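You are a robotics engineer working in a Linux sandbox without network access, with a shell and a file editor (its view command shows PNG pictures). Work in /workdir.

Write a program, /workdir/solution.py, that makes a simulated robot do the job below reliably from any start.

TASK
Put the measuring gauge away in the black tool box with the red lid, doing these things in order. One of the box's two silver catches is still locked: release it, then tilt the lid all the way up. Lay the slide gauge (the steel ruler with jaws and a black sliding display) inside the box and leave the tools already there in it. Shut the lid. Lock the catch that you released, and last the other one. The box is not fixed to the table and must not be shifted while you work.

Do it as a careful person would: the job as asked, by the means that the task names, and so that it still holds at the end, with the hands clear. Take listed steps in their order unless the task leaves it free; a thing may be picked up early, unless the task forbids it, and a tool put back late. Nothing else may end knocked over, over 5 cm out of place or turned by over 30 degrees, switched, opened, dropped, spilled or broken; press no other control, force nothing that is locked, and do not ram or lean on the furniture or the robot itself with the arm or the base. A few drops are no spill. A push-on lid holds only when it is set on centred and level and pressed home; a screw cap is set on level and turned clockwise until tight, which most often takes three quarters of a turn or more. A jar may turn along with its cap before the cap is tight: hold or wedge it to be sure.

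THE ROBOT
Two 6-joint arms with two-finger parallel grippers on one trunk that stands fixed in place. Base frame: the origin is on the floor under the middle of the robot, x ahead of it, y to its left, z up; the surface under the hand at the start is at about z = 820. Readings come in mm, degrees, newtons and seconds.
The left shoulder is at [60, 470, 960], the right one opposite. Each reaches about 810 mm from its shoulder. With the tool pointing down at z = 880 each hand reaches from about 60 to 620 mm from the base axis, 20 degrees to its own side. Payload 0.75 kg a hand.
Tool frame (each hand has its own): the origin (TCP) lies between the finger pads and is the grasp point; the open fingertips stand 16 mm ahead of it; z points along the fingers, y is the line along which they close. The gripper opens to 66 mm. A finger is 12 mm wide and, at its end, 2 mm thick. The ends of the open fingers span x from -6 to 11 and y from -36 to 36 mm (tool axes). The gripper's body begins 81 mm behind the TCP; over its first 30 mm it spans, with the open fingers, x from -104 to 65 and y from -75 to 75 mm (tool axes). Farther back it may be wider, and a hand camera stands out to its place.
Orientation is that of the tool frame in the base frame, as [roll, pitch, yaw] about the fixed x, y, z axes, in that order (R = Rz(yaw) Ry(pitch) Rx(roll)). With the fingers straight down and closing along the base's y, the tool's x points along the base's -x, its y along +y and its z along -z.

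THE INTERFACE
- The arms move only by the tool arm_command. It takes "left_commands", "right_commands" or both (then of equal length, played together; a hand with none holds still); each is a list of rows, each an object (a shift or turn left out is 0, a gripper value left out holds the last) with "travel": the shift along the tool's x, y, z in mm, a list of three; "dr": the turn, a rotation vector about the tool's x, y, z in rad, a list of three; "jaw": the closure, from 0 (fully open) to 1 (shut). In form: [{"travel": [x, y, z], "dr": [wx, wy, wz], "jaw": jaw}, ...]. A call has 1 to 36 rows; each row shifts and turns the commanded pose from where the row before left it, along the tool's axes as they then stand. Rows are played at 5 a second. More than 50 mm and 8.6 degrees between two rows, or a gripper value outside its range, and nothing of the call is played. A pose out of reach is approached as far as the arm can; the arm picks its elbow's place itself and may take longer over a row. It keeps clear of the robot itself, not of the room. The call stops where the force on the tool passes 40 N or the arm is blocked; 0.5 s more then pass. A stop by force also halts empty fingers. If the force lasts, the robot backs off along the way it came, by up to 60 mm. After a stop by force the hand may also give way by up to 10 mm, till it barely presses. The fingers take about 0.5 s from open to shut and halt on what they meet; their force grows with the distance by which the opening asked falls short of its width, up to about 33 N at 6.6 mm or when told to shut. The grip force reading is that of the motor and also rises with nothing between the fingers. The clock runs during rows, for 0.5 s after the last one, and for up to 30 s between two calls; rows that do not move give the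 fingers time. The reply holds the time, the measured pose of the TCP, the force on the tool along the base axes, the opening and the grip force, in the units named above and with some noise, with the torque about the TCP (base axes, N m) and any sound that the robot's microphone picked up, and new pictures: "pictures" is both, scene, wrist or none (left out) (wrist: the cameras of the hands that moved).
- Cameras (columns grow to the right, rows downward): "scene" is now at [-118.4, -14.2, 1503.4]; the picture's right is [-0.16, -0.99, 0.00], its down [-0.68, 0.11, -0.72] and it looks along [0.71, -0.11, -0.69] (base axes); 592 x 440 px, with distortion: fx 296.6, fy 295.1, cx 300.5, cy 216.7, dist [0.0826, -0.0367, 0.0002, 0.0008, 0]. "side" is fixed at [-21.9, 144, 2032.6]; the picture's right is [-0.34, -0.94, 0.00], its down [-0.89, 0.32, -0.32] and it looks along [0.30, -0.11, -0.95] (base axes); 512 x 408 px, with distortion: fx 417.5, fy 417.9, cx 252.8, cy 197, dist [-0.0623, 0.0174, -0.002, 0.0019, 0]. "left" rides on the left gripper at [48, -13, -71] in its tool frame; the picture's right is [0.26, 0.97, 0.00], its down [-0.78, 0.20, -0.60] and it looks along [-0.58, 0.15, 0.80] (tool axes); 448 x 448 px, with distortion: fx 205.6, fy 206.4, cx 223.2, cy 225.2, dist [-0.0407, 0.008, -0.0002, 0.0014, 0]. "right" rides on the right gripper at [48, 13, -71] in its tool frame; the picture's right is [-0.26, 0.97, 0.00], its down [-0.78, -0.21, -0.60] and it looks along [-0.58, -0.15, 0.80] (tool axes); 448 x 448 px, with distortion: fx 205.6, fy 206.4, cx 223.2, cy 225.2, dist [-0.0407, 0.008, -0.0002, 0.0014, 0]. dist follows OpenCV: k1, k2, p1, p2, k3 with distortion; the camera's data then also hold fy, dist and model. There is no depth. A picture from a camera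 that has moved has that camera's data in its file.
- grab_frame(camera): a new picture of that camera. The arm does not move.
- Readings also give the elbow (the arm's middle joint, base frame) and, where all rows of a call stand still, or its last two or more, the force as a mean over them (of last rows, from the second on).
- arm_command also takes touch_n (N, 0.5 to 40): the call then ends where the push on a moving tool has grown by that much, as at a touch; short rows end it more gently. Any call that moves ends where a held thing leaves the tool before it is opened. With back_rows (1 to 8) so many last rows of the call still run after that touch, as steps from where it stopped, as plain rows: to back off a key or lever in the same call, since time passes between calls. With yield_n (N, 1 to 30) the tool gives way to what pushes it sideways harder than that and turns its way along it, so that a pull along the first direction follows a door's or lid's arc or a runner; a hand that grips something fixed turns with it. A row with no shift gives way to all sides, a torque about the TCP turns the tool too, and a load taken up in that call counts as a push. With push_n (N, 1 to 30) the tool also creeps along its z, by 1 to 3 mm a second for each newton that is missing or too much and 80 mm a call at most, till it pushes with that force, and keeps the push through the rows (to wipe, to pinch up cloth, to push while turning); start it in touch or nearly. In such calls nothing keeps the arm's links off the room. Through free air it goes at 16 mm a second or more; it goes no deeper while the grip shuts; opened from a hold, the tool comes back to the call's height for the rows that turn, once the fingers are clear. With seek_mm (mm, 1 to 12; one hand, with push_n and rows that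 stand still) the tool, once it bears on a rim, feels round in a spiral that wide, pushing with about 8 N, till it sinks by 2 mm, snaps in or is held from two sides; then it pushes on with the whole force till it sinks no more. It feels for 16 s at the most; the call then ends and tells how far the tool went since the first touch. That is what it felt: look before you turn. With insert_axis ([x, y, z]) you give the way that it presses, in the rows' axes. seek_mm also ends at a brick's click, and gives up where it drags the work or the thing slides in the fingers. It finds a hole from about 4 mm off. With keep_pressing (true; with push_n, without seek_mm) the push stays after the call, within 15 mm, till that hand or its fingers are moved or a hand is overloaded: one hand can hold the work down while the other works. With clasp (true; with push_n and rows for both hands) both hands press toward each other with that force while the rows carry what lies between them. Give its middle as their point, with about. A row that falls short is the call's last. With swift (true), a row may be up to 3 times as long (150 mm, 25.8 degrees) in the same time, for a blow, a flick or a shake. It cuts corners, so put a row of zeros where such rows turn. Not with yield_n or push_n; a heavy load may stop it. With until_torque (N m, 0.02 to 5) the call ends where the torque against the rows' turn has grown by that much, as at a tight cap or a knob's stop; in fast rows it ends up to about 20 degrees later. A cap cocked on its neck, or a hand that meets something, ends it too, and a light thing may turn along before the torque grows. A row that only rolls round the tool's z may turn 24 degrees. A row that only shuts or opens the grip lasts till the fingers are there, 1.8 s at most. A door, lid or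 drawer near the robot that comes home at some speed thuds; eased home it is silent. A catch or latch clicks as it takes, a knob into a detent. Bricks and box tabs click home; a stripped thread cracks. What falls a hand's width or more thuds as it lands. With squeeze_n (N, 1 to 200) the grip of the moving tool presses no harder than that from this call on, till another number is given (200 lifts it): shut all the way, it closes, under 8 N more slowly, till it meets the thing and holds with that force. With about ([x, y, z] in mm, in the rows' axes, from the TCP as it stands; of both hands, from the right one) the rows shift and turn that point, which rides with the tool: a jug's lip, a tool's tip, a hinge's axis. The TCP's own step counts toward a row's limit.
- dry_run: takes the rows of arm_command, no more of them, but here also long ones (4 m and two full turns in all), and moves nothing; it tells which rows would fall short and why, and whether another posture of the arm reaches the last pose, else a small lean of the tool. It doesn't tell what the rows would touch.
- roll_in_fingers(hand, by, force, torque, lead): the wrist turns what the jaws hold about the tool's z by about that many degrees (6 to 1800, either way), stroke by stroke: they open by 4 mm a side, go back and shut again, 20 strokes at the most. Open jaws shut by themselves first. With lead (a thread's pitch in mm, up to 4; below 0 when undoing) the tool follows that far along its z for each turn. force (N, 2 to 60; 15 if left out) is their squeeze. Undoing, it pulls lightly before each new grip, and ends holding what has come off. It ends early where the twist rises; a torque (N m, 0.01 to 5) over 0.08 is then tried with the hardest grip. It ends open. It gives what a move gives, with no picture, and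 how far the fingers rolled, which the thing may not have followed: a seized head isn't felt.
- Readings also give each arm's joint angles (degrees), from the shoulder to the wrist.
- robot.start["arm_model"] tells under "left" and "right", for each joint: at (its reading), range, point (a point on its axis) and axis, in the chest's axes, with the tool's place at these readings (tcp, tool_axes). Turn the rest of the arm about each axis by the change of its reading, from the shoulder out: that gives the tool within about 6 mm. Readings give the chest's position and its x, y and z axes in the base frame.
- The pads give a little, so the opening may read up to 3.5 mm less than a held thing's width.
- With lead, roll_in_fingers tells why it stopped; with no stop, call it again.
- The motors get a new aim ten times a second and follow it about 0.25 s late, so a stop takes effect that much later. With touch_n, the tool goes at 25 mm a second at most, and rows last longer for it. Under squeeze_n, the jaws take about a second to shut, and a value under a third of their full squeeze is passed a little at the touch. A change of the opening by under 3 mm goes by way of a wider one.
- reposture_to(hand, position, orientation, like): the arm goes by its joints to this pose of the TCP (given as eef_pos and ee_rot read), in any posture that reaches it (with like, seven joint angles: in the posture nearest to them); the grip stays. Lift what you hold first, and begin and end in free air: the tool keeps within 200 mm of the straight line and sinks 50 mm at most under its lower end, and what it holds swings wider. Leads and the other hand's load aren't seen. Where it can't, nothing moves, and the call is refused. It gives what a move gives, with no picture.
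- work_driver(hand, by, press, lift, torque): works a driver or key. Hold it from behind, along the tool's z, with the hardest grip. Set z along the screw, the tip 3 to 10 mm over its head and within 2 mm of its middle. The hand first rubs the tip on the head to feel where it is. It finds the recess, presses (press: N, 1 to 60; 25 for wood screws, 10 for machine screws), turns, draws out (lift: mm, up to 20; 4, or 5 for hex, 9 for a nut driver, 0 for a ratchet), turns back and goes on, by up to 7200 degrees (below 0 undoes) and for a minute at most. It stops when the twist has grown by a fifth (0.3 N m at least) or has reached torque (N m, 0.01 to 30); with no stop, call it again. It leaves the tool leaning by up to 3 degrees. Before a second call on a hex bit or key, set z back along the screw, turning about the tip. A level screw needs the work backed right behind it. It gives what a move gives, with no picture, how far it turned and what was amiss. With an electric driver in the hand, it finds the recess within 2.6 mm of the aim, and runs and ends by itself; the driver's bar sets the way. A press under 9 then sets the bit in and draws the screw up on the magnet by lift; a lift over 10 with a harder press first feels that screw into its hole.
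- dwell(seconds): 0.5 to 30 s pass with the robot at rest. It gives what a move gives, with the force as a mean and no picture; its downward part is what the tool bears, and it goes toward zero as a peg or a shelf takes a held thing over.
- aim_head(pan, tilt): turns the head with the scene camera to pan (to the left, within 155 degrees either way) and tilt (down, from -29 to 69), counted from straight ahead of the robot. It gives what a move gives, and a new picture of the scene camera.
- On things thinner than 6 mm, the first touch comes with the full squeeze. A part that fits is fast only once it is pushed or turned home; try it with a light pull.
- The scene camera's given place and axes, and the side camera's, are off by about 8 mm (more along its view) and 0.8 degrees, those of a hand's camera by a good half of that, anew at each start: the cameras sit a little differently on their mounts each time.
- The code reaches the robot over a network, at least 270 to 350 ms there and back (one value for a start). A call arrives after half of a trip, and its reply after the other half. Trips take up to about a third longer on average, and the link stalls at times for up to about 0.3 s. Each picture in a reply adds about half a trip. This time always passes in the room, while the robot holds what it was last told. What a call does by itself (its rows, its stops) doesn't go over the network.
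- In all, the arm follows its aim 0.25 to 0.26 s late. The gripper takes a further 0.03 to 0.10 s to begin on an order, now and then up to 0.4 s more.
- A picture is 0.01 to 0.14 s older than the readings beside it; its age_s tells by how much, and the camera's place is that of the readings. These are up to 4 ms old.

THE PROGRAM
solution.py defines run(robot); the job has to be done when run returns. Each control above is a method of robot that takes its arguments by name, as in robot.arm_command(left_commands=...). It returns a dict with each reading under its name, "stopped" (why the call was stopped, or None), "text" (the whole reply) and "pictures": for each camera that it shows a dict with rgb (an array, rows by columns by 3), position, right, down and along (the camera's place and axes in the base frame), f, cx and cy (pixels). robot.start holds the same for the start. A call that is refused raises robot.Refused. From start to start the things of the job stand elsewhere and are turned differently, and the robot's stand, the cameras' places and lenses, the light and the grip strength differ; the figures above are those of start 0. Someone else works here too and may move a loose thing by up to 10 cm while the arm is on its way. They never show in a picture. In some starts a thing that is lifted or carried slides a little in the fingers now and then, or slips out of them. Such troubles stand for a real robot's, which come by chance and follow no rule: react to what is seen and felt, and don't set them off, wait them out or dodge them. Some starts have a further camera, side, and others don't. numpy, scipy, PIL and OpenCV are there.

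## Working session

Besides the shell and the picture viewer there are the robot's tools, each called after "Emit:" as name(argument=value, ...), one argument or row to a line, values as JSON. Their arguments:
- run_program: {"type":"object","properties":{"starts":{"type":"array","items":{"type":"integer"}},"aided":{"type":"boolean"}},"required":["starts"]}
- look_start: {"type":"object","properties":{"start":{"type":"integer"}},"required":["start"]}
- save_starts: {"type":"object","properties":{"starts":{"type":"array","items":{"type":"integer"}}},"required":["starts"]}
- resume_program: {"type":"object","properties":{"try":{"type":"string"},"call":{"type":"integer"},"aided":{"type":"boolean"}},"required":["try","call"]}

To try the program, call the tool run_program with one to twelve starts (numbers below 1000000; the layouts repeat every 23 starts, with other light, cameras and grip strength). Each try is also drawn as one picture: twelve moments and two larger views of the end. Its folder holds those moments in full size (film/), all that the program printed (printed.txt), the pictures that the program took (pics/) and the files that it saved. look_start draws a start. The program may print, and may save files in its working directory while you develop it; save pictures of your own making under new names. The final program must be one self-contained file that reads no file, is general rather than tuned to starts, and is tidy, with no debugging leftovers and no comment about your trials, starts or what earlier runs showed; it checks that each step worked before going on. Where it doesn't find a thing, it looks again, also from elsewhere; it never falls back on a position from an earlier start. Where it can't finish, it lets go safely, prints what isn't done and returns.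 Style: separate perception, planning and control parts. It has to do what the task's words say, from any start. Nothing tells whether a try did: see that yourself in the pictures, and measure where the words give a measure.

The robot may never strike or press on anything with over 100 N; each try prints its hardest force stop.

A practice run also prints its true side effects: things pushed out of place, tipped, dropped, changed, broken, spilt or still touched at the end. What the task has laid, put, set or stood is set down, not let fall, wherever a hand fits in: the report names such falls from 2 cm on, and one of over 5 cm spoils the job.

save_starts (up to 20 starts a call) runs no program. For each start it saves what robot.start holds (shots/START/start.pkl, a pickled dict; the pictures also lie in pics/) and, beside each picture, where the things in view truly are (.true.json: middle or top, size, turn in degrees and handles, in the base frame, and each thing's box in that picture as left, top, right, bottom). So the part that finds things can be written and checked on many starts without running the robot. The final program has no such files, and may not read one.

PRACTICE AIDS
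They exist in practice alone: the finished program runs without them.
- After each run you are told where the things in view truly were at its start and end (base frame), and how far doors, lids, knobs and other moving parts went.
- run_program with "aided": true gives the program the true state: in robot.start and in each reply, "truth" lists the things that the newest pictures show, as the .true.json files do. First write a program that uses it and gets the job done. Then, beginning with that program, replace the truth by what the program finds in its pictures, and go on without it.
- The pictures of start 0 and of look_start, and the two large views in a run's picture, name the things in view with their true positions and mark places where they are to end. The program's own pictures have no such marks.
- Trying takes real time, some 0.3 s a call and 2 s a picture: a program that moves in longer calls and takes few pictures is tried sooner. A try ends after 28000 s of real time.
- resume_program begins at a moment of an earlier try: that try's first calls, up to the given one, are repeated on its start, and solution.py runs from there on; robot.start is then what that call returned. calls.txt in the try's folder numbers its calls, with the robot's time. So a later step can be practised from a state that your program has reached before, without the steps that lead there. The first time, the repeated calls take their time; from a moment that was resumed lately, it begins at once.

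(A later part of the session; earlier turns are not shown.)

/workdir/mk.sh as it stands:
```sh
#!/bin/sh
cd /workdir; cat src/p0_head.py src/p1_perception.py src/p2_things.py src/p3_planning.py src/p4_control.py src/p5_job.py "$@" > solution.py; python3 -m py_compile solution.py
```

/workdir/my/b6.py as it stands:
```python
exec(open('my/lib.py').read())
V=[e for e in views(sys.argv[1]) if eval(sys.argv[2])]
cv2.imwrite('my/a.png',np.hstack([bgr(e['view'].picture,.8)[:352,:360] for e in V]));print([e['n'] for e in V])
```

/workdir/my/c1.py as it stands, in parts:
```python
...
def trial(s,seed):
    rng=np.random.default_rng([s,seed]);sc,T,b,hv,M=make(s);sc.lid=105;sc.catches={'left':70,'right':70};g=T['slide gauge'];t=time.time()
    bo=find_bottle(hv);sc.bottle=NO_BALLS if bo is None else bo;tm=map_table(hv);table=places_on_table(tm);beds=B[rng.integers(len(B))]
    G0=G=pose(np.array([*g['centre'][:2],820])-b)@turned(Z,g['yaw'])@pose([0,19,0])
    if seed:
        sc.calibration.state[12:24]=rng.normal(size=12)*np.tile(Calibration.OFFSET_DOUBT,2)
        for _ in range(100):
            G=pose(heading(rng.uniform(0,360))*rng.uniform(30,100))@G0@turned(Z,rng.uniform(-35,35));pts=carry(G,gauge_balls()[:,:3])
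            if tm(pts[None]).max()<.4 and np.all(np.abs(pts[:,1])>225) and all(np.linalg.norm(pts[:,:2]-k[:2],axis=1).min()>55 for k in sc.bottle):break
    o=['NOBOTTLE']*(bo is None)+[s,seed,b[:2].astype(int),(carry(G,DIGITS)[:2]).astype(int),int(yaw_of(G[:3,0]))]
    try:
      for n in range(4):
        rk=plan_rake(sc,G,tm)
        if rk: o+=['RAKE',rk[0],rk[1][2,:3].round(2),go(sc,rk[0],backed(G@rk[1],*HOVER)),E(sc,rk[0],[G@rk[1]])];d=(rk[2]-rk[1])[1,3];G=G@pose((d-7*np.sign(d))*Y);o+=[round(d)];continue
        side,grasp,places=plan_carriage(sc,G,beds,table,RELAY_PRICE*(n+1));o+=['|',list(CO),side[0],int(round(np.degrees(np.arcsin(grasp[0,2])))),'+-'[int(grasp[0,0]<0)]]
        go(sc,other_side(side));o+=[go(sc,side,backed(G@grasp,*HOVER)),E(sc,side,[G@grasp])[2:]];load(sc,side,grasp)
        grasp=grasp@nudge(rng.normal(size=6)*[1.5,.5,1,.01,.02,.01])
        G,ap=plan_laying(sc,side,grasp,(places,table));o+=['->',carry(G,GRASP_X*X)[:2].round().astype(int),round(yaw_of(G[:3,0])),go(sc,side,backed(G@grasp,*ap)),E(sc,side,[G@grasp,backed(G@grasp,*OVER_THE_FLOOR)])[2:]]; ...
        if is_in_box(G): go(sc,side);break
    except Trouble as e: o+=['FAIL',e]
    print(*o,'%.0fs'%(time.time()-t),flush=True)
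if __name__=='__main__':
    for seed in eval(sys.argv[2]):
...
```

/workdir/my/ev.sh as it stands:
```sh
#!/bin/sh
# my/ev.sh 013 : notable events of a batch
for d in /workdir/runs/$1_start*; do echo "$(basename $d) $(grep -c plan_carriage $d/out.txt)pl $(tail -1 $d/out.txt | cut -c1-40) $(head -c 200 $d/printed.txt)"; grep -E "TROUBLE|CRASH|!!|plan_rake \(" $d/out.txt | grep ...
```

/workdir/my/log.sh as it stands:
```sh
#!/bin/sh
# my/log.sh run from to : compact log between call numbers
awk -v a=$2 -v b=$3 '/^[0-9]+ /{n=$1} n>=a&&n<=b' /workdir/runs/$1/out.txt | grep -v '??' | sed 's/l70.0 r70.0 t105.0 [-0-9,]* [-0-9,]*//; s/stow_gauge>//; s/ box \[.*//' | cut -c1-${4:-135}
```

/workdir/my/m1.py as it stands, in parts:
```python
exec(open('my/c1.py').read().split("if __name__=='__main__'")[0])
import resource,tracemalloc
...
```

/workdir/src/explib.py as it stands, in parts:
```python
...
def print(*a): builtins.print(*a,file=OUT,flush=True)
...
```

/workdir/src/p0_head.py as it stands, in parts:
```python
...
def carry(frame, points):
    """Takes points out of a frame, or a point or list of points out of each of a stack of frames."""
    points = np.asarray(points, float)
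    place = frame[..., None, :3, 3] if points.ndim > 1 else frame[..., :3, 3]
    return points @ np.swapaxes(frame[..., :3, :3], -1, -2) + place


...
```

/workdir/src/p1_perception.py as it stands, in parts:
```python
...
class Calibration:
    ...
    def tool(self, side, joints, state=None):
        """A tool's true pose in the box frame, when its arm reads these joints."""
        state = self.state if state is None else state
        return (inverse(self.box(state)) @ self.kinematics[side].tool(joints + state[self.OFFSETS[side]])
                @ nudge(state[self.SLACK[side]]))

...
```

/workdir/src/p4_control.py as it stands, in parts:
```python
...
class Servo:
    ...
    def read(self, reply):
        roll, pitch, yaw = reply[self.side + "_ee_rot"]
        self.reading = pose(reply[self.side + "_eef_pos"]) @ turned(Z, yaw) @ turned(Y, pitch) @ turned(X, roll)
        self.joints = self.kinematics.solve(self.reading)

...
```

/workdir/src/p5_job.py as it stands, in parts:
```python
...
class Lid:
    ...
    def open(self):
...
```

Emit:
run_program(
  starts=[213,301,302,303,304,305,307,308,309,310,311,312],
)

```text
start 213: the program ran to its end; ended at 439 s after 165 calls; force stops 0; side effects: none; picture: runs/021_start213/film.png
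truly, at the start (base frame, mm): left catch middle [300.0, 130.0, 938.0], turned to 0.1 degrees (shut 0.0, open 70.0); tool box lid middle [412.0, 20.0, 978.0], turned to -0.0 degrees (shut 0.0, open 105.0); slide gauge middle [325.0, -280.0, 826.0], turned 35.0 degrees; right catch middle [286.0, -90.0, 912.0], turned to 70.0 degrees (shut 0.0, open 70.0); spray bottle trigger middle [630.0, -519.0, 1000.0], turned to -0.0 degrees (shut 0.0, open 20.0); sliding jaw middle [265.0, -301.0, 828.0], slid to 0.0 (shut 0.0, open 125.0); spray bottle middle [620.0, -490.0, 932.0], turned 110.0 degrees; folded tyre middle [598.0, 598.0, 857.0], turned -91.0 degrees
truly, at the end (base frame, mm): left catch middle [300.0, 130.0, 938.0], turned to 0.1 degrees (shut 0.0, open 70.0); tool box lid middle [412.0, 20.0, 978.0], turned to -0.0 degrees (shut 0.0, open 105.0); slide gauge middle [435.0, 54.0, 830.0], turned 86.0 degrees; right catch middle [300.0, -90.0, 938.0], turned to 0.1 degrees (shut 0.0, open 70.0); spray bottle trigger middle [630.0, -519.0, 1000.0], turned to -0.0 degrees (shut 0.0, open 20.0); spray bottle middle [620.0, -490.0, 932.0], turned 110.0 degrees; folded tyre middle [598.0, 598.0, 857.0], turned -91.0 degrees
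truly, parts that move: left catch turns from 0 (shut) to 70 (open) degrees: 0.1 at the start, 0.1 to 70 on the way, 0.1 at the end; tool box lid turns from 0 (shut) to 105 (open) degrees: -0 at the start, -0 to 105 on the way, -0 at the end; right catch turns from 0 (shut) to 70 (open) degrees: 70 at the start, 0.1 to 70 on the way, 0.1 at the end; spray bottle trigger turns from 0 (shut) to 20 (open) degrees: -0 at the start, -0 to -0 on the way, -0 at the end; sliding jaw slides from 0 (shut) to 125 (open) mm: 0 at the start, 0 to 0 on the way, 0 at the end; red rebound knob turns from 0 (shut) to 180 (open) degrees: 0 at the start, 0 to 0 on the way, 0 at the end

start 301: the program ran to its end; ended at 417 s after 161 calls; force stops 0; side effects: none; picture: runs/021_start301/film.png
truly, at the start (base frame, mm): left catch middle [396.0, 140.0, 938.0], turned to 0.1 degrees (shut 0.0, open 70.0); tool box lid middle [508.0, 30.0, 978.0], turned to -0.0 degrees (shut 0.0, open 105.0); slide gauge middle [345.0, -483.0, 826.0], turned -120.0 degrees; right catch middle [382.0, -80.0, 912.0], turned to 70.0 degrees (shut 0.0, open 70.0); sliding jaw middle [390.0, -439.0, 828.0], slid to 0.0 (shut 0.0, open 125.0); spray bottle trigger middle [680.0, -569.0, 1000.0], turned to -0.0 degrees (shut 0.0, open 20.0)
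truly, at the end (base frame, mm): left catch middle [397.0, 140.0, 938.0], turned to 0.1 degrees (shut 0.0, open 70.0); tool box lid middle [508.0, 30.0, 978.0], turned to -0.0 degrees (shut 0.0, open 105.0); slide gauge middle [522.0, 54.0, 830.0], turned 94.0 degrees; right catch middle [397.0, -80.0, 938.0], turned to 0.1 degrees (shut 0.0, open 70.0); spray bottle trigger middle [680.0, -569.0, 1000.0], turned to -0.0 degrees (shut 0.0, open 20.0)
truly, parts that move: left catch turns from 0 (shut) to 70 (open) degrees: 0.1 at the start, 0.1 to 70 on the way, 0.1 at the end; tool box lid turns from 0 (shut) to 105 (open) degrees: -0 at the start, -0 to 105 on the way, -0 at the end; right catch turns from 0 (shut) to 70 (open) degrees: 70 at the start, 0.1 to 70 on the way, 0.1 at the end; sliding jaw slides from 0 (shut) to 125 (open) mm: 0 at the start, 0 to 0.4 on the way, 0.3 at the end; spray bottle trigger turns from 0 (shut) to 20 (open) degrees: -0 at the start, -0 to -0 on the way, -0 at the end; red rebound knob turns from 0 (shut) to 180 (open) degrees: 0 at the start, 0 to 0 on the way, 0 at the end

start 302: the program ran to its end; ended at 418 s after 154 calls; force stops 0; side effects: none; picture: runs/021_start302/film.png
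truly, at the start (base frame, mm): left catch middle [250.0, 80.0, 938.0], turned to 0.1 degrees (shut 0.0, open 70.0); tool box lid middle [362.0, -30.0, 978.0], turned to -0.0 degrees (shut 0.0, open 105.0); slide gauge middle [416.0, -416.0, 826.0], turned -49.0 degrees; right catch middle [236.0, -140.0, 912.0], turned to 70.0 degrees (shut 0.0, open 70.0); sliding jaw middle [389.0, -359.0, 828.0], slid to 0.0 (shut 0.0, open 125.0); spray bottle trigger middle [630.0, -569.0, 1000.0], turned to -0.0 degrees (shut 0.0, open 20.0); spray bottle middle [620.0, -540.0, 932.0], turned 110.0 degrees; folded tyre middle [598.0, 548.0, 857.0], turned -91.0 degrees
truly, at the end (base frame, mm): left catch middle [251.0, 80.0, 938.0], turned to 0.1 degrees (shut 0.0, open 70.0); tool box lid middle [362.0, -30.0, 978.0], turned to -0.0 degrees (shut 0.0, open 105.0); slide gauge middle [397.0, 47.0, 830.0], turned 79.0 degrees; right catch middle [251.0, -140.0, 938.0], turned to 0.1 degrees (shut 0.0, open 70.0); spray bottle trigger middle [630.0, -569.0, 1000.0], turned to -0.0 degrees (shut 0.0, open 20.0); spray bottle middle [620.0, -540.0, 932.0], turned 110.0 degrees; folded tyre middle [598.0, 548.0, 857.0], turned -91.0 degrees
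truly, parts that move: left catch turns from 0 (shut) to 70 (open) degrees: 0.1 at the start, 0.1 to 70 on the way, 0.1 at the end; tool box lid turns from 0 (shut) to 105 (open) degrees: -0 at the start, -0 to 105 on the way, -0 at the end; right catch turns from 0 (shut) to 70 (open) degrees: 70 at the start, 0.1 to 70 on the way, 0.1 at the end; sliding jaw slides from 0 (shut) to 125 (open) mm: 0 at the start, 0 to 0 on the way, 0 at the end; spray bottle trigger turns from 0 (shut) to 20 (open) degrees: -0 at the start, -0 to -0 on the way, -0 at the end; red rebound knob turns from 0 (shut) to 180 (open) degrees: 0 at the start, 0 to 0 on the way, 0 at the end

start 303: the program ran to its end; ended at 417 s after 158 calls; force stops 0; side effects: none; picture: runs/021_start303/film.png
truly, at the start (base frame, mm): left catch middle [315.0, 130.0, 938.0], turned to 0.1 degrees (shut 0.0, open 70.0); tool box lid middle [427.0, 20.0, 978.0], turned to -0.0 degrees (shut 0.0, open 105.0); slide gauge middle [387.0, -424.0, 826.0], turned -39.0 degrees; right catch middle [301.0, -90.0, 912.0], turned to 70.0 degrees (shut 0.0, open 70.0); sliding jaw middle [351.0, -372.0, 828.0], slid to 0.0 (shut 0.0, open 125.0); spray bottle trigger middle [630.0, -519.0, 1000.0], turned to -0.0 degrees (shut 0.0, open 20.0); spray bottle middle [620.0, -490.0, 932.0], turned 110.0 degrees; folded tyre middle [598.0, 598.0, 857.0], turned -91.0 degrees
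truly, at the end (base frame, mm): left catch middle [315.0, 130.0, 938.0], turned to 0.1 degrees (shut 0.0, open 70.0); tool box lid middle [427.0, 20.0, 978.0], turned to -0.0 degrees (shut 0.0, open 105.0); slide gauge middle [467.0, 84.0, 830.0], turned 78.0 degrees; right catch middle [315.0, -90.0, 938.0], turned to 0.1 degrees (shut 0.0, open 70.0); spray bottle trigger middle [630.0, -519.0, 1000.0], turned to -0.0 degrees (shut 0.0, open 20.0); spray bottle middle [620.0, -490.0, 932.0], turned 110.0 degrees
truly, parts that move: left catch turns from 0 (shut) to 70 (open) degrees: 0.1 at the start, 0.1 to 70 on the way, 0.1 at the end; tool box lid turns from 0 (shut) to 105 (open) degrees: -0 at the start, -0 to 105 on the way, -0 at the end; right catch turns from 0 (shut) to 70 (open) degrees: 70 at the start, 0.1 to 70 on the way, 0.1 at the end; sliding jaw slides from 0 (shut) to 125 (open) mm: 0 at the start, 0 to 0 on the way, 0 at the end; spray bottle trigger turns from 0 (shut) to 20 (open) degrees: -0 at the start, -0 to -0 on the way, -0 at the end; red rebound knob turns from 0 (shut) to 180 (open) degrees: 0 at the start, 0 to 0 on the way, 0 at the end

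start 304: the program ran to its end; ended at 397 s after 155 calls; force stops 0; side effects: none; picture: runs/021_start304/film.png
truly, at the start (base frame, mm): left catch middle [255.0, 180.0, 938.0], turned to 0.1 degrees (shut 0.0, open 70.0); tool box lid middle [367.0, 70.0, 978.0], turned to -0.0 degrees (shut 0.0, open 105.0); slide gauge middle [534.0, -281.0, 826.0], turned 14.0 degrees; right catch middle [241.0, -40.0, 912.0], turned to 70.0 degrees (shut 0.0, open 70.0); spray bottle trigger middle [680.0, -469.0, 1000.0], turned to -0.0 degrees (shut 0.0, open 20.0); sliding jaw middle [470.0, -279.0, 828.0], slid to 0.0 (shut 0.0, open 125.0); spray bottle middle [670.0, -440.0, 932.0], turned 110.0 degrees
truly, at the end (base frame, mm): left catch middle [256.0, 180.0, 938.0], turned to 0.1 degrees (shut 0.0, open 70.0); tool box lid middle [367.0, 70.0, 978.0], turned to -0.0 degrees (shut 0.0, open 105.0); slide gauge middle [385.0, 90.0, 830.0], turned 90.0 degrees; right catch middle [256.0, -40.0, 938.0], turned to 0.1 degrees (shut 0.0, open 70.0); spray bottle trigger middle [680.0, -469.0, 1000.0], turned to -0.0 degrees (shut 0.0, open 20.0)
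truly, parts that move: left catch turns from 0 (shut) to 70 (open) degrees: 0.1 at the start, 0.1 to 70 on the way, 0.1 at the end; tool box lid turns from 0 (shut) to 105 (open) degrees: -0 at the start, -0 to 105 on the way, -0 at the end; right catch turns from 0 (shut) to 70 (open) degrees: 70 at the start, 0.1 to 70 on the way, 0.1 at the end; spray bottle trigger turns from 0 (shut) to 20 (open) degrees: -0 at the start, -0 to -0 on the way, -0 at the end; sliding jaw slides from 0 (shut) to 125 (open) mm: 0 at the start, 0 to 0 on the way, 0 at the end; red rebound knob turns from 0 (shut) to 180 (open) degrees: 0 at the start, 0 to 0 on the way, 0 at the end

start 305: the program ran to its end; ended at 414 s after 158 calls; force stops 0; side effects: none; picture: runs/021_start305/film.png
truly, at the start (base frame, mm): left catch middle [300.0, 130.0, 938.0], turned to 0.1 degrees (shut 0.0, open 70.0); tool box lid middle [412.0, 20.0, 978.0], turned to -0.0 degrees (shut 0.0, open 105.0); slide gauge middle [325.0, -280.0, 826.0], turned 35.0 degrees; right catch middle [286.0, -90.0, 912.0], turned to 70.0 degrees (shut 0.0, open 70.0); spray bottle trigger middle [630.0, -519.0, 1000.0], turned to -0.0 degrees (shut 0.0, open 20.0); sliding jaw middle [265.0, -301.0, 828.0], slid to 0.0 (shut 0.0, open 125.0); spray bottle middle [620.0, -490.0, 932.0], turned 110.0 degrees; folded tyre middle [598.0, 598.0, 857.0], turned -91.0 degrees
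truly, at the end (base frame, mm): left catch middle [300.0, 130.0, 938.0], turned to 0.1 degrees (shut 0.0, open 70.0); tool box lid middle [412.0, 20.0, 978.0], turned to -0.0 degrees (shut 0.0, open 105.0); slide gauge middle [439.0, 56.0, 830.0], turned 86.0 degrees; right catch middle [300.0, -90.0, 938.0], turned to 0.1 degrees (shut 0.0, open 70.0); spray bottle trigger middle [630.0, -519.0, 1000.0], turned to -0.0 degrees (shut 0.0, open 20.0); spray bottle middle [620.0, -490.0, 932.0], turned 110.0 degrees; folded tyre middle [598.0, 598.0, 857.0], turned -91.0 degrees
truly, parts that move: left catch turns from 0 (shut) to 70 (open) degrees: 0.1 at the start, 0.1 to 70 on the way, 0.1 at the end; tool box lid turns from 0 (shut) to 105 (open) degrees: -0 at the start, -0 to 105 on the way, -0 at the end; right catch turns from 0 (shut) to 70 (open) degrees: 70 at the start, 0.1 to 70 on the way, 0.1 at the end; spray bottle trigger turns from 0 (shut) to 20 (open) degrees: -0 at the start, -0 to -0 on the way, -0 at the end; sliding jaw slides from 0 (shut) to 125 (open) mm: 0 at the start, 0 to 0 on the way, 0 at the end; red rebound knob turns from 0 (shut) to 180 (open) degrees: 0 at the start, 0 to 0 on the way, 0 at the end

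start 307: the program ran to its end; ended at 419 s after 161 calls; force stops 0; side effects: none; picture: runs/021_start307/film.png
truly, at the start (base frame, mm): left catch middle [314.0, 130.0, 938.0], turned to 0.1 degrees (shut 0.0, open 70.0); tool box lid middle [426.0, 20.0, 978.0], turned to -0.0 degrees (shut 0.0, open 105.0); slide gauge middle [280.0, -383.0, 826.0], turned -99.0 degrees; right catch middle [300.0, -90.0, 912.0], turned to 70.0 degrees (shut 0.0, open 70.0); sliding jaw middle [306.0, -325.0, 828.0], slid to 0.0 (shut 0.0, open 125.0); spray bottle trigger middle [630.0, -519.0, 1000.0], turned to -0.0 degrees (shut 0.0, open 20.0); spray bottle middle [620.0, -490.0, 932.0], turned 110.0 degrees; folded tyre middle [598.0, 598.0, 857.0], turned -91.0 degrees
truly, at the end (base frame, mm): left catch middle [314.0, 130.0, 938.0], turned to 0.1 degrees (shut 0.0, open 70.0); tool box lid middle [426.0, 20.0, 978.0], turned to -0.0 degrees (shut 0.0, open 105.0); slide gauge middle [451.0, 52.0, 830.0], turned 86.0 degrees; right catch middle [314.0, -90.0, 938.0], turned to 0.1 degrees (shut 0.0, open 70.0); spray bottle trigger middle [630.0, -519.0, 1000.0], turned to -0.0 degrees (shut 0.0, open 20.0); spray bottle middle [620.0, -490.0, 932.0], turned 110.0 degrees
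truly, parts that move: left catch turns from 0 (shut) to 70 (open) degrees: 0.1 at the start, 0.1 to 70 on the way, 0.1 at the end; tool box lid turns from 0 (shut) to 105 (open) degrees: -0 at the start, -0 to 105 on the way, -0 at the end; right catch turns from 0 (shut) to 70 (open) degrees: 70 at the start, 0.1 to 70 on the way, 0.1 at the end; sliding jaw slides from 0 (shut) to 125 (open) mm: 0 at the start, 0 to 0 on the way, 0 at the end; spray bottle trigger turns from 0 (shut) to 20 (open) degrees: -0 at the start, -0 to -0 on the way, -0 at the end; red rebound knob turns from 0 (shut) to 180 (open) degrees: 0 at the start, 0 to 0 on the way, 0 at the end

start 308: the program ran to its end; ended at 404 s after 152 calls; force stops 0; side effects: none; picture: runs/021_start308/film.png
truly, at the start (base frame, mm): left catch middle [265.0, 180.0, 938.0], turned to 0.1 degrees (shut 0.0, open 70.0); tool box lid middle [377.0, 70.0, 978.0], turned to -0.0 degrees (shut 0.0, open 105.0); slide gauge middle [432.0, -369.0, 826.0], turned -80.0 degrees; right catch middle [251.0, -40.0, 912.0], turned to 70.0 degrees (shut 0.0, open 70.0); spray bottle trigger middle [630.0, -469.0, 1000.0], turned to -0.0 degrees (shut 0.0, open 20.0); sliding jaw middle [438.0, -306.0, 828.0], slid to 0.0 (shut 0.0, open 125.0); spray bottle middle [620.0, -440.0, 932.0], turned 110.0 degrees
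truly, at the end (base frame, mm): left catch middle [265.0, 180.0, 938.0], turned to 0.1 degrees (shut 0.0, open 70.0); tool box lid middle [377.0, 70.0, 978.0], turned to -0.0 degrees (shut 0.0, open 105.0); slide gauge middle [408.0, 126.0, 830.0], turned 82.0 degrees; right catch middle [265.0, -40.0, 938.0], turned to 0.1 degrees (shut 0.0, open 70.0); spray bottle trigger middle [630.0, -469.0, 1000.0], turned to -0.0 degrees (shut 0.0, open 20.0); spray bottle middle [620.0, -440.0, 932.0], turned 110.0 degrees
truly, parts that move: left catch turns from 0 (shut) to 70 (open) degrees: 0.1 at the start, 0.1 to 70 on the way, 0.1 at the end; tool box lid turns from 0 (shut) to 105 (open) degrees: -0 at the start, -0 to 105 on the way, -0 at the end; right catch turns from 0 (shut) to 70 (open) degrees: 70 at the start, 0.1 to 70 on the way, 0.1 at the end; spray bottle trigger turns from 0 (shut) to 20 (open) degrees: -0 at the start, -0 to -0 on the way, -0 at the end; sliding jaw slides from 0 (shut) to 125 (open) mm: 0 at the start, 0 to 0 on the way, 0 at the end; red rebound knob turns from 0 (shut) to 180 (open) degrees: 0 at the start, 0 to 0 on the way, 0 at the end

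start 309: the program ran to its end; ended at 404 s after 154 calls; force stops 0; side effects: none; picture: runs/021_start309/film.png
truly, at the start (base frame, mm): left catch middle [321.0, 180.0, 938.0], turned to 0.1 degrees (shut 0.0, open 70.0); tool box lid middle [433.0, 70.0, 978.0], turned to -0.0 degrees (shut 0.0, open 105.0); slide gauge middle [469.0, -415.0, 826.0], turned -4.0 degrees; right catch middle [307.0, -40.0, 912.0], turned to 70.0 degrees (shut 0.0, open 70.0); sliding jaw middle [409.0, -394.0, 828.0], slid to 0.0 (shut 0.0, open 125.0)
truly, at the end (base frame, mm): left catch middle [321.0, 180.0, 938.0], turned to 0.1 degrees (shut 0.0, open 70.0); tool box lid middle [433.0, 70.0, 978.0], turned to -0.0 degrees (shut 0.0, open 105.0); slide gauge middle [451.0, 105.0, 830.0], turned 89.0 degrees; right catch middle [321.0, -40.0, 938.0], turned to 0.1 degrees (shut 0.0, open 70.0)
truly, parts that move: left catch turns from 0 (shut) to 70 (open) degrees: 0.1 at the start, 0.1 to 70 on the way, 0.1 at the end; tool box lid turns from 0 (shut) to 105 (open) degrees: -0 at the start, -0 to 105 on the way, -0 at the end; right catch turns from 0 (shut) to 70 (open) degrees: 70 at the start, 0.1 to 70 on the way, 0.1 at the end; sliding jaw slides from 0 (shut) to 125 (open) mm: 0 at the start, 0 to 0 on the way, 0 at the end; spray bottle trigger turns from 0 (shut) to 20 (open) degrees: -0 at the start, -0 to -0 on the way, -0 at the end

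start 310: the program ran to its end; ended at 394 s after 155 calls; force stops 0; side effects: none; picture: runs/021_start310/film.png
truly, at the start (base frame, mm): left catch middle [249.0, 130.0, 938.0], turned to 0.1 degrees (shut 0.0, open 70.0); tool box lid middle [361.0, 20.0, 978.0], turned to -0.0 degrees (shut 0.0, open 105.0); slide gauge middle [318.0, -365.0, 826.0], turned -59.0 degrees; right catch middle [235.0, -90.0, 912.0], turned to 70.0 degrees (shut 0.0, open 70.0); sliding jaw middle [301.0, -304.0, 828.0], slid to 0.0 (shut 0.0, open 125.0); spray bottle trigger middle [680.0, -519.0, 1000.0], turned to -0.0 degrees (shut 0.0, open 20.0); spray bottle middle [670.0, -490.0, 932.0], turned 110.0 degrees
truly, at the end (base frame, mm): left catch middle [250.0, 130.0, 938.0], turned to 0.1 degrees (shut 0.0, open 70.0); tool box lid middle [361.0, 20.0, 978.0], turned to -0.0 degrees (shut 0.0, open 105.0); slide gauge middle [399.0, 96.0, 830.0], turned 78.0 degrees; right catch middle [250.0, -90.0, 938.0], turned to 0.1 degrees (shut 0.0, open 70.0); spray bottle trigger middle [680.0, -519.0, 1000.0], turned to -0.0 degrees (shut 0.0, open 20.0)
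truly, parts that move: left catch turns from 0 (shut) to 70 (open) degrees: 0.1 at the start, 0.1 to 70 on the way, 0.1 at the end; tool box lid turns from 0 (shut) to 105 (open) degrees: -0 at the start, -0 to 105 on the way, -0 at the end; right catch turns from 0 (shut) to 70 (open) degrees: 70 at the start, 0.1 to 70 on the way, 0.1 at the end; sliding jaw slides from 0 (shut) to 125 (open) mm: 0 at the start, 0 to 0 on the way, 0 at the end; spray bottle trigger turns from 0 (shut) to 20 (open) degrees: -0 at the start, -0 to -0 on the way, -0 at the end; red rebound knob turns from 0 (shut) to 180 (open) degrees: 0 at the start, 0 to 0 on the way, 0 at the end

start 311: the program ran to its end; ended at 486 s after 191 calls; force stops 0; side effects: none; picture: runs/021_start311/film.png
truly, at the start (base frame, mm): left catch middle [346.0, 24.0, 938.0], turned to 0.1 degrees (shut 0.0, open 70.0); tool box lid middle [458.0, -86.0, 978.0], turned to -0.0 degrees (shut 0.0, open 105.0); slide gauge middle [374.0, -461.0, 826.0], turned -46.0 degrees; right catch middle [332.0, -196.0, 912.0], turned to 70.0 degrees (shut 0.0, open 70.0); sliding jaw middle [344.0, -405.0, 828.0], slid to 0.0 (shut 0.0, open 125.0); spray bottle trigger middle [630.0, -569.0, 1000.0], turned to -0.0 degrees (shut 0.0, open 20.0); spray bottle middle [620.0, -540.0, 932.0], turned 110.0 degrees; folded tyre middle [598.0, 548.0, 857.0], turned -91.0 degrees
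truly, at the end (base frame, mm): left catch middle [346.0, 24.0, 938.0], turned to 0.1 degrees (shut 0.0, open 70.0); tool box lid middle [458.0, -86.0, 978.0], turned to -0.0 degrees (shut 0.0, open 105.0); slide gauge middle [488.0, -44.0, 830.0], turned 82.0 degrees; right catch middle [347.0, -196.0, 938.0], turned to 0.1 degrees (shut 0.0, open 70.0); spray bottle trigger middle [630.0, -569.0, 1000.0], turned to -0.0 degrees (shut 0.0, open 20.0); spray bottle middle [620.0, -540.0, 932.0], turned 110.0 degrees; folded tyre middle [598.0, 548.0, 857.0], turned -91.0 degrees
truly, parts that move: left catch turns from 0 (shut) to 70 (open) degrees: 0.1 at the start, 0.1 to 70 on the way, 0.1 at the end; tool box lid turns from 0 (shut) to 105 (open) degrees: -0 at the start, -0 to 105 on the way, -0 at the end; right catch turns from 0 (shut) to 70 (open) degrees: 70 at the start, 0.1 to 70 on the way, 0.1 at the end; sliding jaw slides from 0 (shut) to 125 (open) mm: 0 at the start, 0 to 2.2 on the way, 2.2 at the end; spray bottle trigger turns from 0 (shut) to 20 (open) degrees: -0 at the start, -0 to -0 on the way, -0 at the end; red rebound knob turns from 0 (shut) to 180 (open) degrees: 0 at the start, 0 to 0 on the way, 0 at the end

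start 312: the program ran to its end; ended at 414 s after 159 calls; force stops 0; side effects: none; picture: runs/021_start312/film.png
truly, at the start (base frame, mm): left catch middle [276.0, 130.0, 938.0], turned to 0.1 degrees (shut 0.0, open 70.0); tool box lid middle [388.0, 20.0, 978.0], turned to -0.0 degrees (shut 0.0, open 105.0); slide gauge middle [285.0, -449.0, 826.0], turned -57.0 degrees; right catch middle [262.0, -90.0, 912.0], turned to 70.0 degrees (shut 0.0, open 70.0); sliding jaw middle [266.0, -388.0, 828.0], slid to 0.0 (shut 0.0, open 125.0); spray bottle trigger middle [630.0, -519.0, 1000.0], turned to -0.0 degrees (shut 0.0, open 20.0); spray bottle middle [620.0, -490.0, 932.0], turned 110.0 degrees; folded tyre middle [598.0, 598.0, 857.0], turned -91.0 degrees
truly, at the end (base frame, mm): left catch middle [277.0, 130.0, 938.0], turned to 0.1 degrees (shut 0.0, open 70.0); tool box lid middle [388.0, 20.0, 978.0], turned to -0.0 degrees (shut 0.0, open 105.0); slide gauge middle [411.0, 52.0, 830.0], turned 86.0 degrees; right catch middle [277.0, -90.0, 938.0], turned to 0.1 degrees (shut 0.0, open 70.0); spray bottle trigger middle [630.0, -519.0, 1000.0], turned to -0.0 degrees (shut 0.0, open 20.0); spray bottle middle [620.0, -490.0, 932.0], turned 110.0 degrees
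truly, parts that move: left catch turns from 0 (shut) to 70 (open) degrees: 0.1 at the start, 0.1 to 70 on the way, 0.1 at the end; tool box lid turns from 0 (shut) to 105 (open) degrees: -0 at the start, -0 to 105 on the way, -0 at the end; right catch turns from 0 (shut) to 70 (open) degrees: 70 at the start, 0.1 to 70 on the way, 0.1 at the end; sliding jaw slides from 0 (shut) to 125 (open) mm: 0 at the start, 0 to 0 on the way, 0 at the end; spray bottle trigger turns from 0 (shut) to 20 (open) degrees: -0 at the start, -0 to -0 on the way, -0 at the end; red rebound knob turns from 0 (shut) to 180 (open) degrees: 0 at the start, 0 to 0 on the way, 0 at the end
```

```bash
cd /workdir; my/ev.sh 021 | cut -c1-170 | head -50
```

```text
021_start213 2pl cpu 32.77 
021_start301 1pl cpu 21.46 
021_start302 1pl cpu 26.13 
021_start303 1pl cpu 22.61 
021_start304 1pl cpu 23.68 
021_start305 1pl cpu 26.73 
021_start307 1pl cpu 24.5 
021_start308 1pl cpu 25.09 
021_start309 1pl cpu 23.09 
021_start310 1pl cpu 23.46 
021_start311 4pl cpu 38.38 
   !! 73 None stopped in row 5 (right hand): the held thing left the tool; the commanded pose is now the measured one
   TROUBLE 73 stow>pick>move the gauge slipped out of the right hand
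   !! 87 thud stopped in row 10 (right hand): the held thing left the tool; the commanded pose is now the measured one
   TROUBLE 87 stow>lay>travel the gauge slipped out of the right hand
021_start312 1pl cpu 24.43 
```

```bash
cd /workdir && my/log.sh 021_start311 58 112 125 | grep -E "find_gauge|TROUBLE|plan_carr|plan_lay|travel|pick>move|views" | cut -c1-110 | head -48; python3 my/b6.py 021_start311 "e['n'] in range(86,91) or (e['n']>100 and 'views' in e['where'])"
```

```text
59 pick>hover>travel r [-105,-326,81] e [4.2,-1.1,4.8] F [3,1,8] el124 
    find_gauge [-117.1,-314.2,13.9] -46.09 tilt [0.2,0.0]
    find_gauge [-195.0,-255.9,14.9] -56.85 tilt [-0.2,0.4]
64 search>views>look VIEW r fit 1.00 18 lid 105.0 jump [0.0,0.0,0.0]
    find_gauge [-193.8,-256.0,13.7] -56.94 tilt [-0.8,0.2]
    plan_carriage right point [0.9,0.0,-10.0] x [10.0,-0.0,0.9] to (110.0, 55.0)
65 pick>hover>travel r [-190,-266,79] e [-0.6,-3.1,0.2] F [12,7,-2] el134 
    find_gauge [-192.0,-257.9,13.7] -56.76 tilt [0.1,0.1]
    find_gauge [-192.1,-258.5,15.9] -56.75 tilt [-0.5,-0.0]
    find_gauge [-192.3,-258.5,16.4] -56.82 tilt [-0.6,-0.2]
   TROUBLE 73 stow>pick>move the gauge slipped out of the right hand
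75 search>views>look VIEW r fit 0.00 0 lid 105.0 jump [0.0,0.0,0.0]
    find_gauge [-194.0,-260.2,16.1] -55.88 tilt [-0.4,0.2]
    plan_carriage right point [0.9,0.0,-10.0] x [10.0,-0.0,0.9] to (110.0, 55.0)
76 pick>hover>travel r [-192,-263,81] e [-2.7,3.4,-0.1] F [0,0,-12] el134 
    find_gauge [-193.6,-260.0,15.1] -55.77 tilt [-0.4,0.1]
    find_gauge [-194.0,-260.0,15.8] -55.85 tilt [-0.3,-0.1]
    find_gauge [-194.0,-260.2,16.1] -55.85 tilt [-0.4,0.3]
84 stow>pick>move r [-188,-267,20] e [1.1,-0.6,-0.6] F [-1,-2,-14] el139 
85 stow>pick>move r [-190,-268,80] e [-0.4,-1.3,-0.7] F [0,0,-13] el134 
    find_gauge [-194.7,-260.3,93.4] -55.73 tilt [-1.2,0.0]
    plan_laying [8.6,54.8,4.0] 78.0
   TROUBLE 87 stow>lay>travel the gauge slipped out of the right hand
89 search>views>look VIEW r fit 0.90 162 lid 105.0 jump [-1.7,-0.6,-0.8]
    find_gauge [-197.2,-233.8,12.9] -54.76 tilt [-0.3,0.6]
    plan_carriage right point [0.9,0.0,-10.0] x [10.0,-0.0,0.9] to (110.0, 55.0)
90 pick>hover>travel r [-194,-241,83] e [-1.3,-1.1,5.1] F [1,1,8] el132 
    find_gauge [-196.3,-233.3,13.9] -54.94 tilt [-0.3,0.2]
    find_gauge [-196.8,-233.6,14.7] -54.92 tilt [-0.7,-0.1]
    find_gauge [-197.0,-233.8,15.5] -54.85 tilt [-0.5,-0.1]
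98 stow>pick>move r [-191,-239,21] e [1.0,1.0,1.1] F [0,-2,-14] el136 
99 stow>pick>move r [-194,-241,81] e [-1.5,-0.6,0.9] F [-1,1,-13] el131 
    find_gauge [-197.9,-234.0,93.4] -54.95 tilt [-1.4,-0.1]
    plan_laying [7.8,43.5,4.0] 82.0
102 stow>lay>travel r [-2,-23,168] e [-0.1,0.1,-0.7] F [-25,-23,-12] el44 
    find_gauge [-3.8,-31.0,178.5] 81.49 tilt [-2.0,0.8]
112 search>views>look VIEW r fit 1.00 75 lid 105.0 jump [-0.4,-0.4,0.1]
    find_gauge [-0.2,-17.5,15.9] 81.83 tilt [0.1,0.3]
[86, 89, 112]
```

View /workdir/my/a.png

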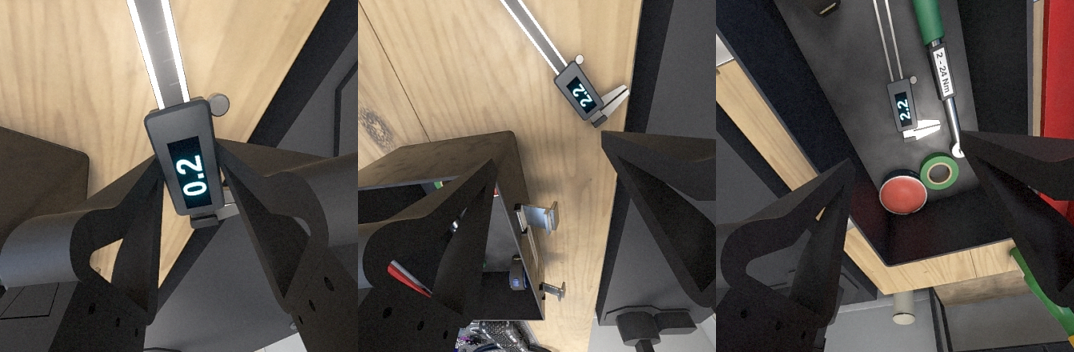

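```bash
cd /workdir && cat > my/m2.py <<'E'
exec(open('my/c1.py').read().split("if __name__=='__main__'")[0].replace("print(*o,","(lambda *a,**k:OUT.append([x for x in o if x in('FAIL','RAKE')] if 0 else ' '.join(str(x) for x in o if isinstance(x,str) and x[:1] in 'FRT(')))(*o,"))
OUT=[];EDGE=[0];mt0=map_table
def map_table(v):
    t=mt0(v);xs=np.arange(-400,0,5.);g=np.stack(np.meshgrid(xs,np.arange(-420,-240,20.),[0.]),-1)[:,:,0]
    EDGE[0]=xs[np.argmax(t(g).min(0)<.5)];return t
pr0=plan_route
def plan_route(sc,side,q,m):
    r=pr0(sc,side,q,m)
    if len(sc.loads[side]):
        J=np.vstack([np.linspace(a,b,30) for a,b in itertools.pairwise(r)]);T=sc.calibration.tool(side,J);c=carry(T,sc.loads[side][:,:3].mean(0))
        d=np.linalg.norm(np.diff(c,axis=0),axis=1);OUT.append('edge %d minx %d void %d/%d maxz %d'%(EDGE[0],c[:,0].min(),d[c[1:,0]<EDGE[0]+15].sum(),d.sum(),c[:,2].max()))
    return r
for s in eval(sys.argv[1]):
    OUT.clear();trial(s,int(sys.argv[2]));print(s,*OUT,sep=' | ',flush=True)
E
OMP_NUM_THREADS=1 timeout 550 python3 my/m2.py "range(23)" 0
```

```text
0 | edge -190 minx -68 void 0/541 maxz 242 | (2 e101) (3 e50)
1 | edge -260 minx -254 void 59/536 maxz 243 | edge -260 minx -210 void 0/360 maxz 211 | (2 e109) (3 e48) (3 e94) (3 e46)
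2 | edge -270 minx -142 void 0/678 maxz 299 | (2 e103) (4 e47)
3 | edge -155 minx -67 void 0/754 maxz 313 | (2 e114) (4 e46)
4 | edge -245 minx -90 void 0/555 maxz 271 | (2 e129) (3 e48)
5 | edge -125 minx -72 void 0/599 maxz 300 | (2 e106) (3 e47)
6 | edge -215 minx -129 void 0/422 maxz 206 | (2 e139) (3 e44)
7 | edge -265 minx -62 void 0/500 maxz 232 | (2 e119) (4 e48)
8 | edge -215 minx -130 void 0/571 maxz 273 | (2 e117) (4 e45)
9 | edge -165 minx -34 void 0/600 maxz 274 | (2 e93) (4 e46)
10 | edge -95 minx -91 void 68/580 maxz 266 | (2 e130) (3 e49)
11 | edge -105 minx -68 void 0/591 maxz 278 | (2 e124) (4 e48)
12 | edge -240 minx -89 void 0/429 maxz 178 | (2 e126) (3 e46)
13 | edge -175 minx -104 void 0/555 maxz 201 | (2 e139) (3 e49)
14 | edge -205 minx -69 void 0/473 maxz 232 | (2 e119) (4 e46)
15 | edge -260 minx -195 void 0/298 maxz 83 | edge -260 minx -216 void 0/424 maxz 171 | (2 e109) (2 e89) (3 e55) (3 e64)
16 | edge -200 minx -89 void 0/603 maxz 280 | (2 e110) (4 e43)
17 | edge -245 minx -228 void 0/541 maxz 174 | edge -245 minx -210 void 0/296 maxz 172 | (2 e81) (4 e50) (3 e79) (3 e45)
18 | edge -255 minx -98 void 0/461 maxz 227 | (2 e132) (4 e48)
19 | edge -260 minx -170 void 0/525 maxz 206 | (2 e136) (3 e41)
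20 | edge -165 minx -33 void 0/590 maxz 232 | (2 e91) (4 e43)
21 | edge -205 minx -85 void 0/527 maxz 273 | (2 e129) (4 e55)
22 | edge -260 minx -26 void 0/539 maxz 224 | (2 e118) (4 e49)
```

```bash
cd /workdir && ./mk.sh && python3 - <<'E'
import ast,re,collections
s=open('solution.py').read();t=ast.parse(s)
words=collections.Counter(re.findall(r'\w+',s));names=set()
for n in ast.walk(t):
    if isinstance(n,(ast.FunctionDef,ast.ClassDef)): names.add(n.name)
    if isinstance(n,ast.Name) and isinstance(n.ctx,ast.Store): names.add(n.id)
    if isinstance(n,ast.Attribute) and isinstance(n.ctx,ast.Store): names.add(n.attr)
    if isinstance(n,ast.alias): names.add(n.asname or n.name)
print('unused',[n for n in names if words[n]<2])
for f in ast.walk(t):
    if isinstance(f,ast.FunctionDef):
        used={n.id for n in ast.walk(f) if isinstance(n,ast.Name) and isinstance(n.ctx,ast.Load)}
        st={a.arg for a in f.args.args}|{n.id for n in ast.walk(f) if isinstance(n,ast.Name) and isinstance(n.ctx,ast.Store)}
        if st-used-{'_','self'}: print(f.name,st-used-{'_','self'})
E
awk 'length>120' solution.py | wc -l; wc -l solution.py; grep -nE "print|open\(|truth|pickle|sleep" solution.py; grep -nE "^\s*#" solution.py | grep -v "====" | cut -c1-140; md5sum solution.py; cp solution.py old/final_v1.py; cp -r src old/src_v6
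```

```text
unused []
0
1848 solution.py
1581:    def open(self):
1826:        self.lid.open()
1848:        print(f"Given up, as {trouble}. Not done: {', '.join(not_done)}.")
24:# Geometry
121:# Shapes of the things
141:# Plate, thumb lip and hook of a catch, in its own frame.
144:# The gauge's frame lies under the middle of its beam, with x toward the tail and the jaws toward -y.
148:# Its edges run counterclockwise round their parts.
155:# The spray bottle: the height of its green part's middle, and balls (x, y, z, radius) round its body and head.
162:# A shut finger on the +y side of the tool: its hull, and its outline as the hand's camera sees it
163:# (from, to, number of samples).
283:# Perception: pictures, and the fit of known shapes to them
650:# Perception: catches, gauge, and what stands in the way
803:# Planning: room for the arms, routes, and the choice of hands and poses
838:    # Behind the box and to its left, the table is taken to be covered with low things.
843:    # Postures are judged so many at a time, to spare memory.
1070:# How far a hand stays back along its fingers, and how far up, before it closes in.
1185:# Control
1188:# Paces, in mm to a row of a command.
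1209:    # The usual lead of a joint that turns up, and of one that turns down.
1441:# The job
f41c65df080c7150eb70869b2317c899  solution.py
```

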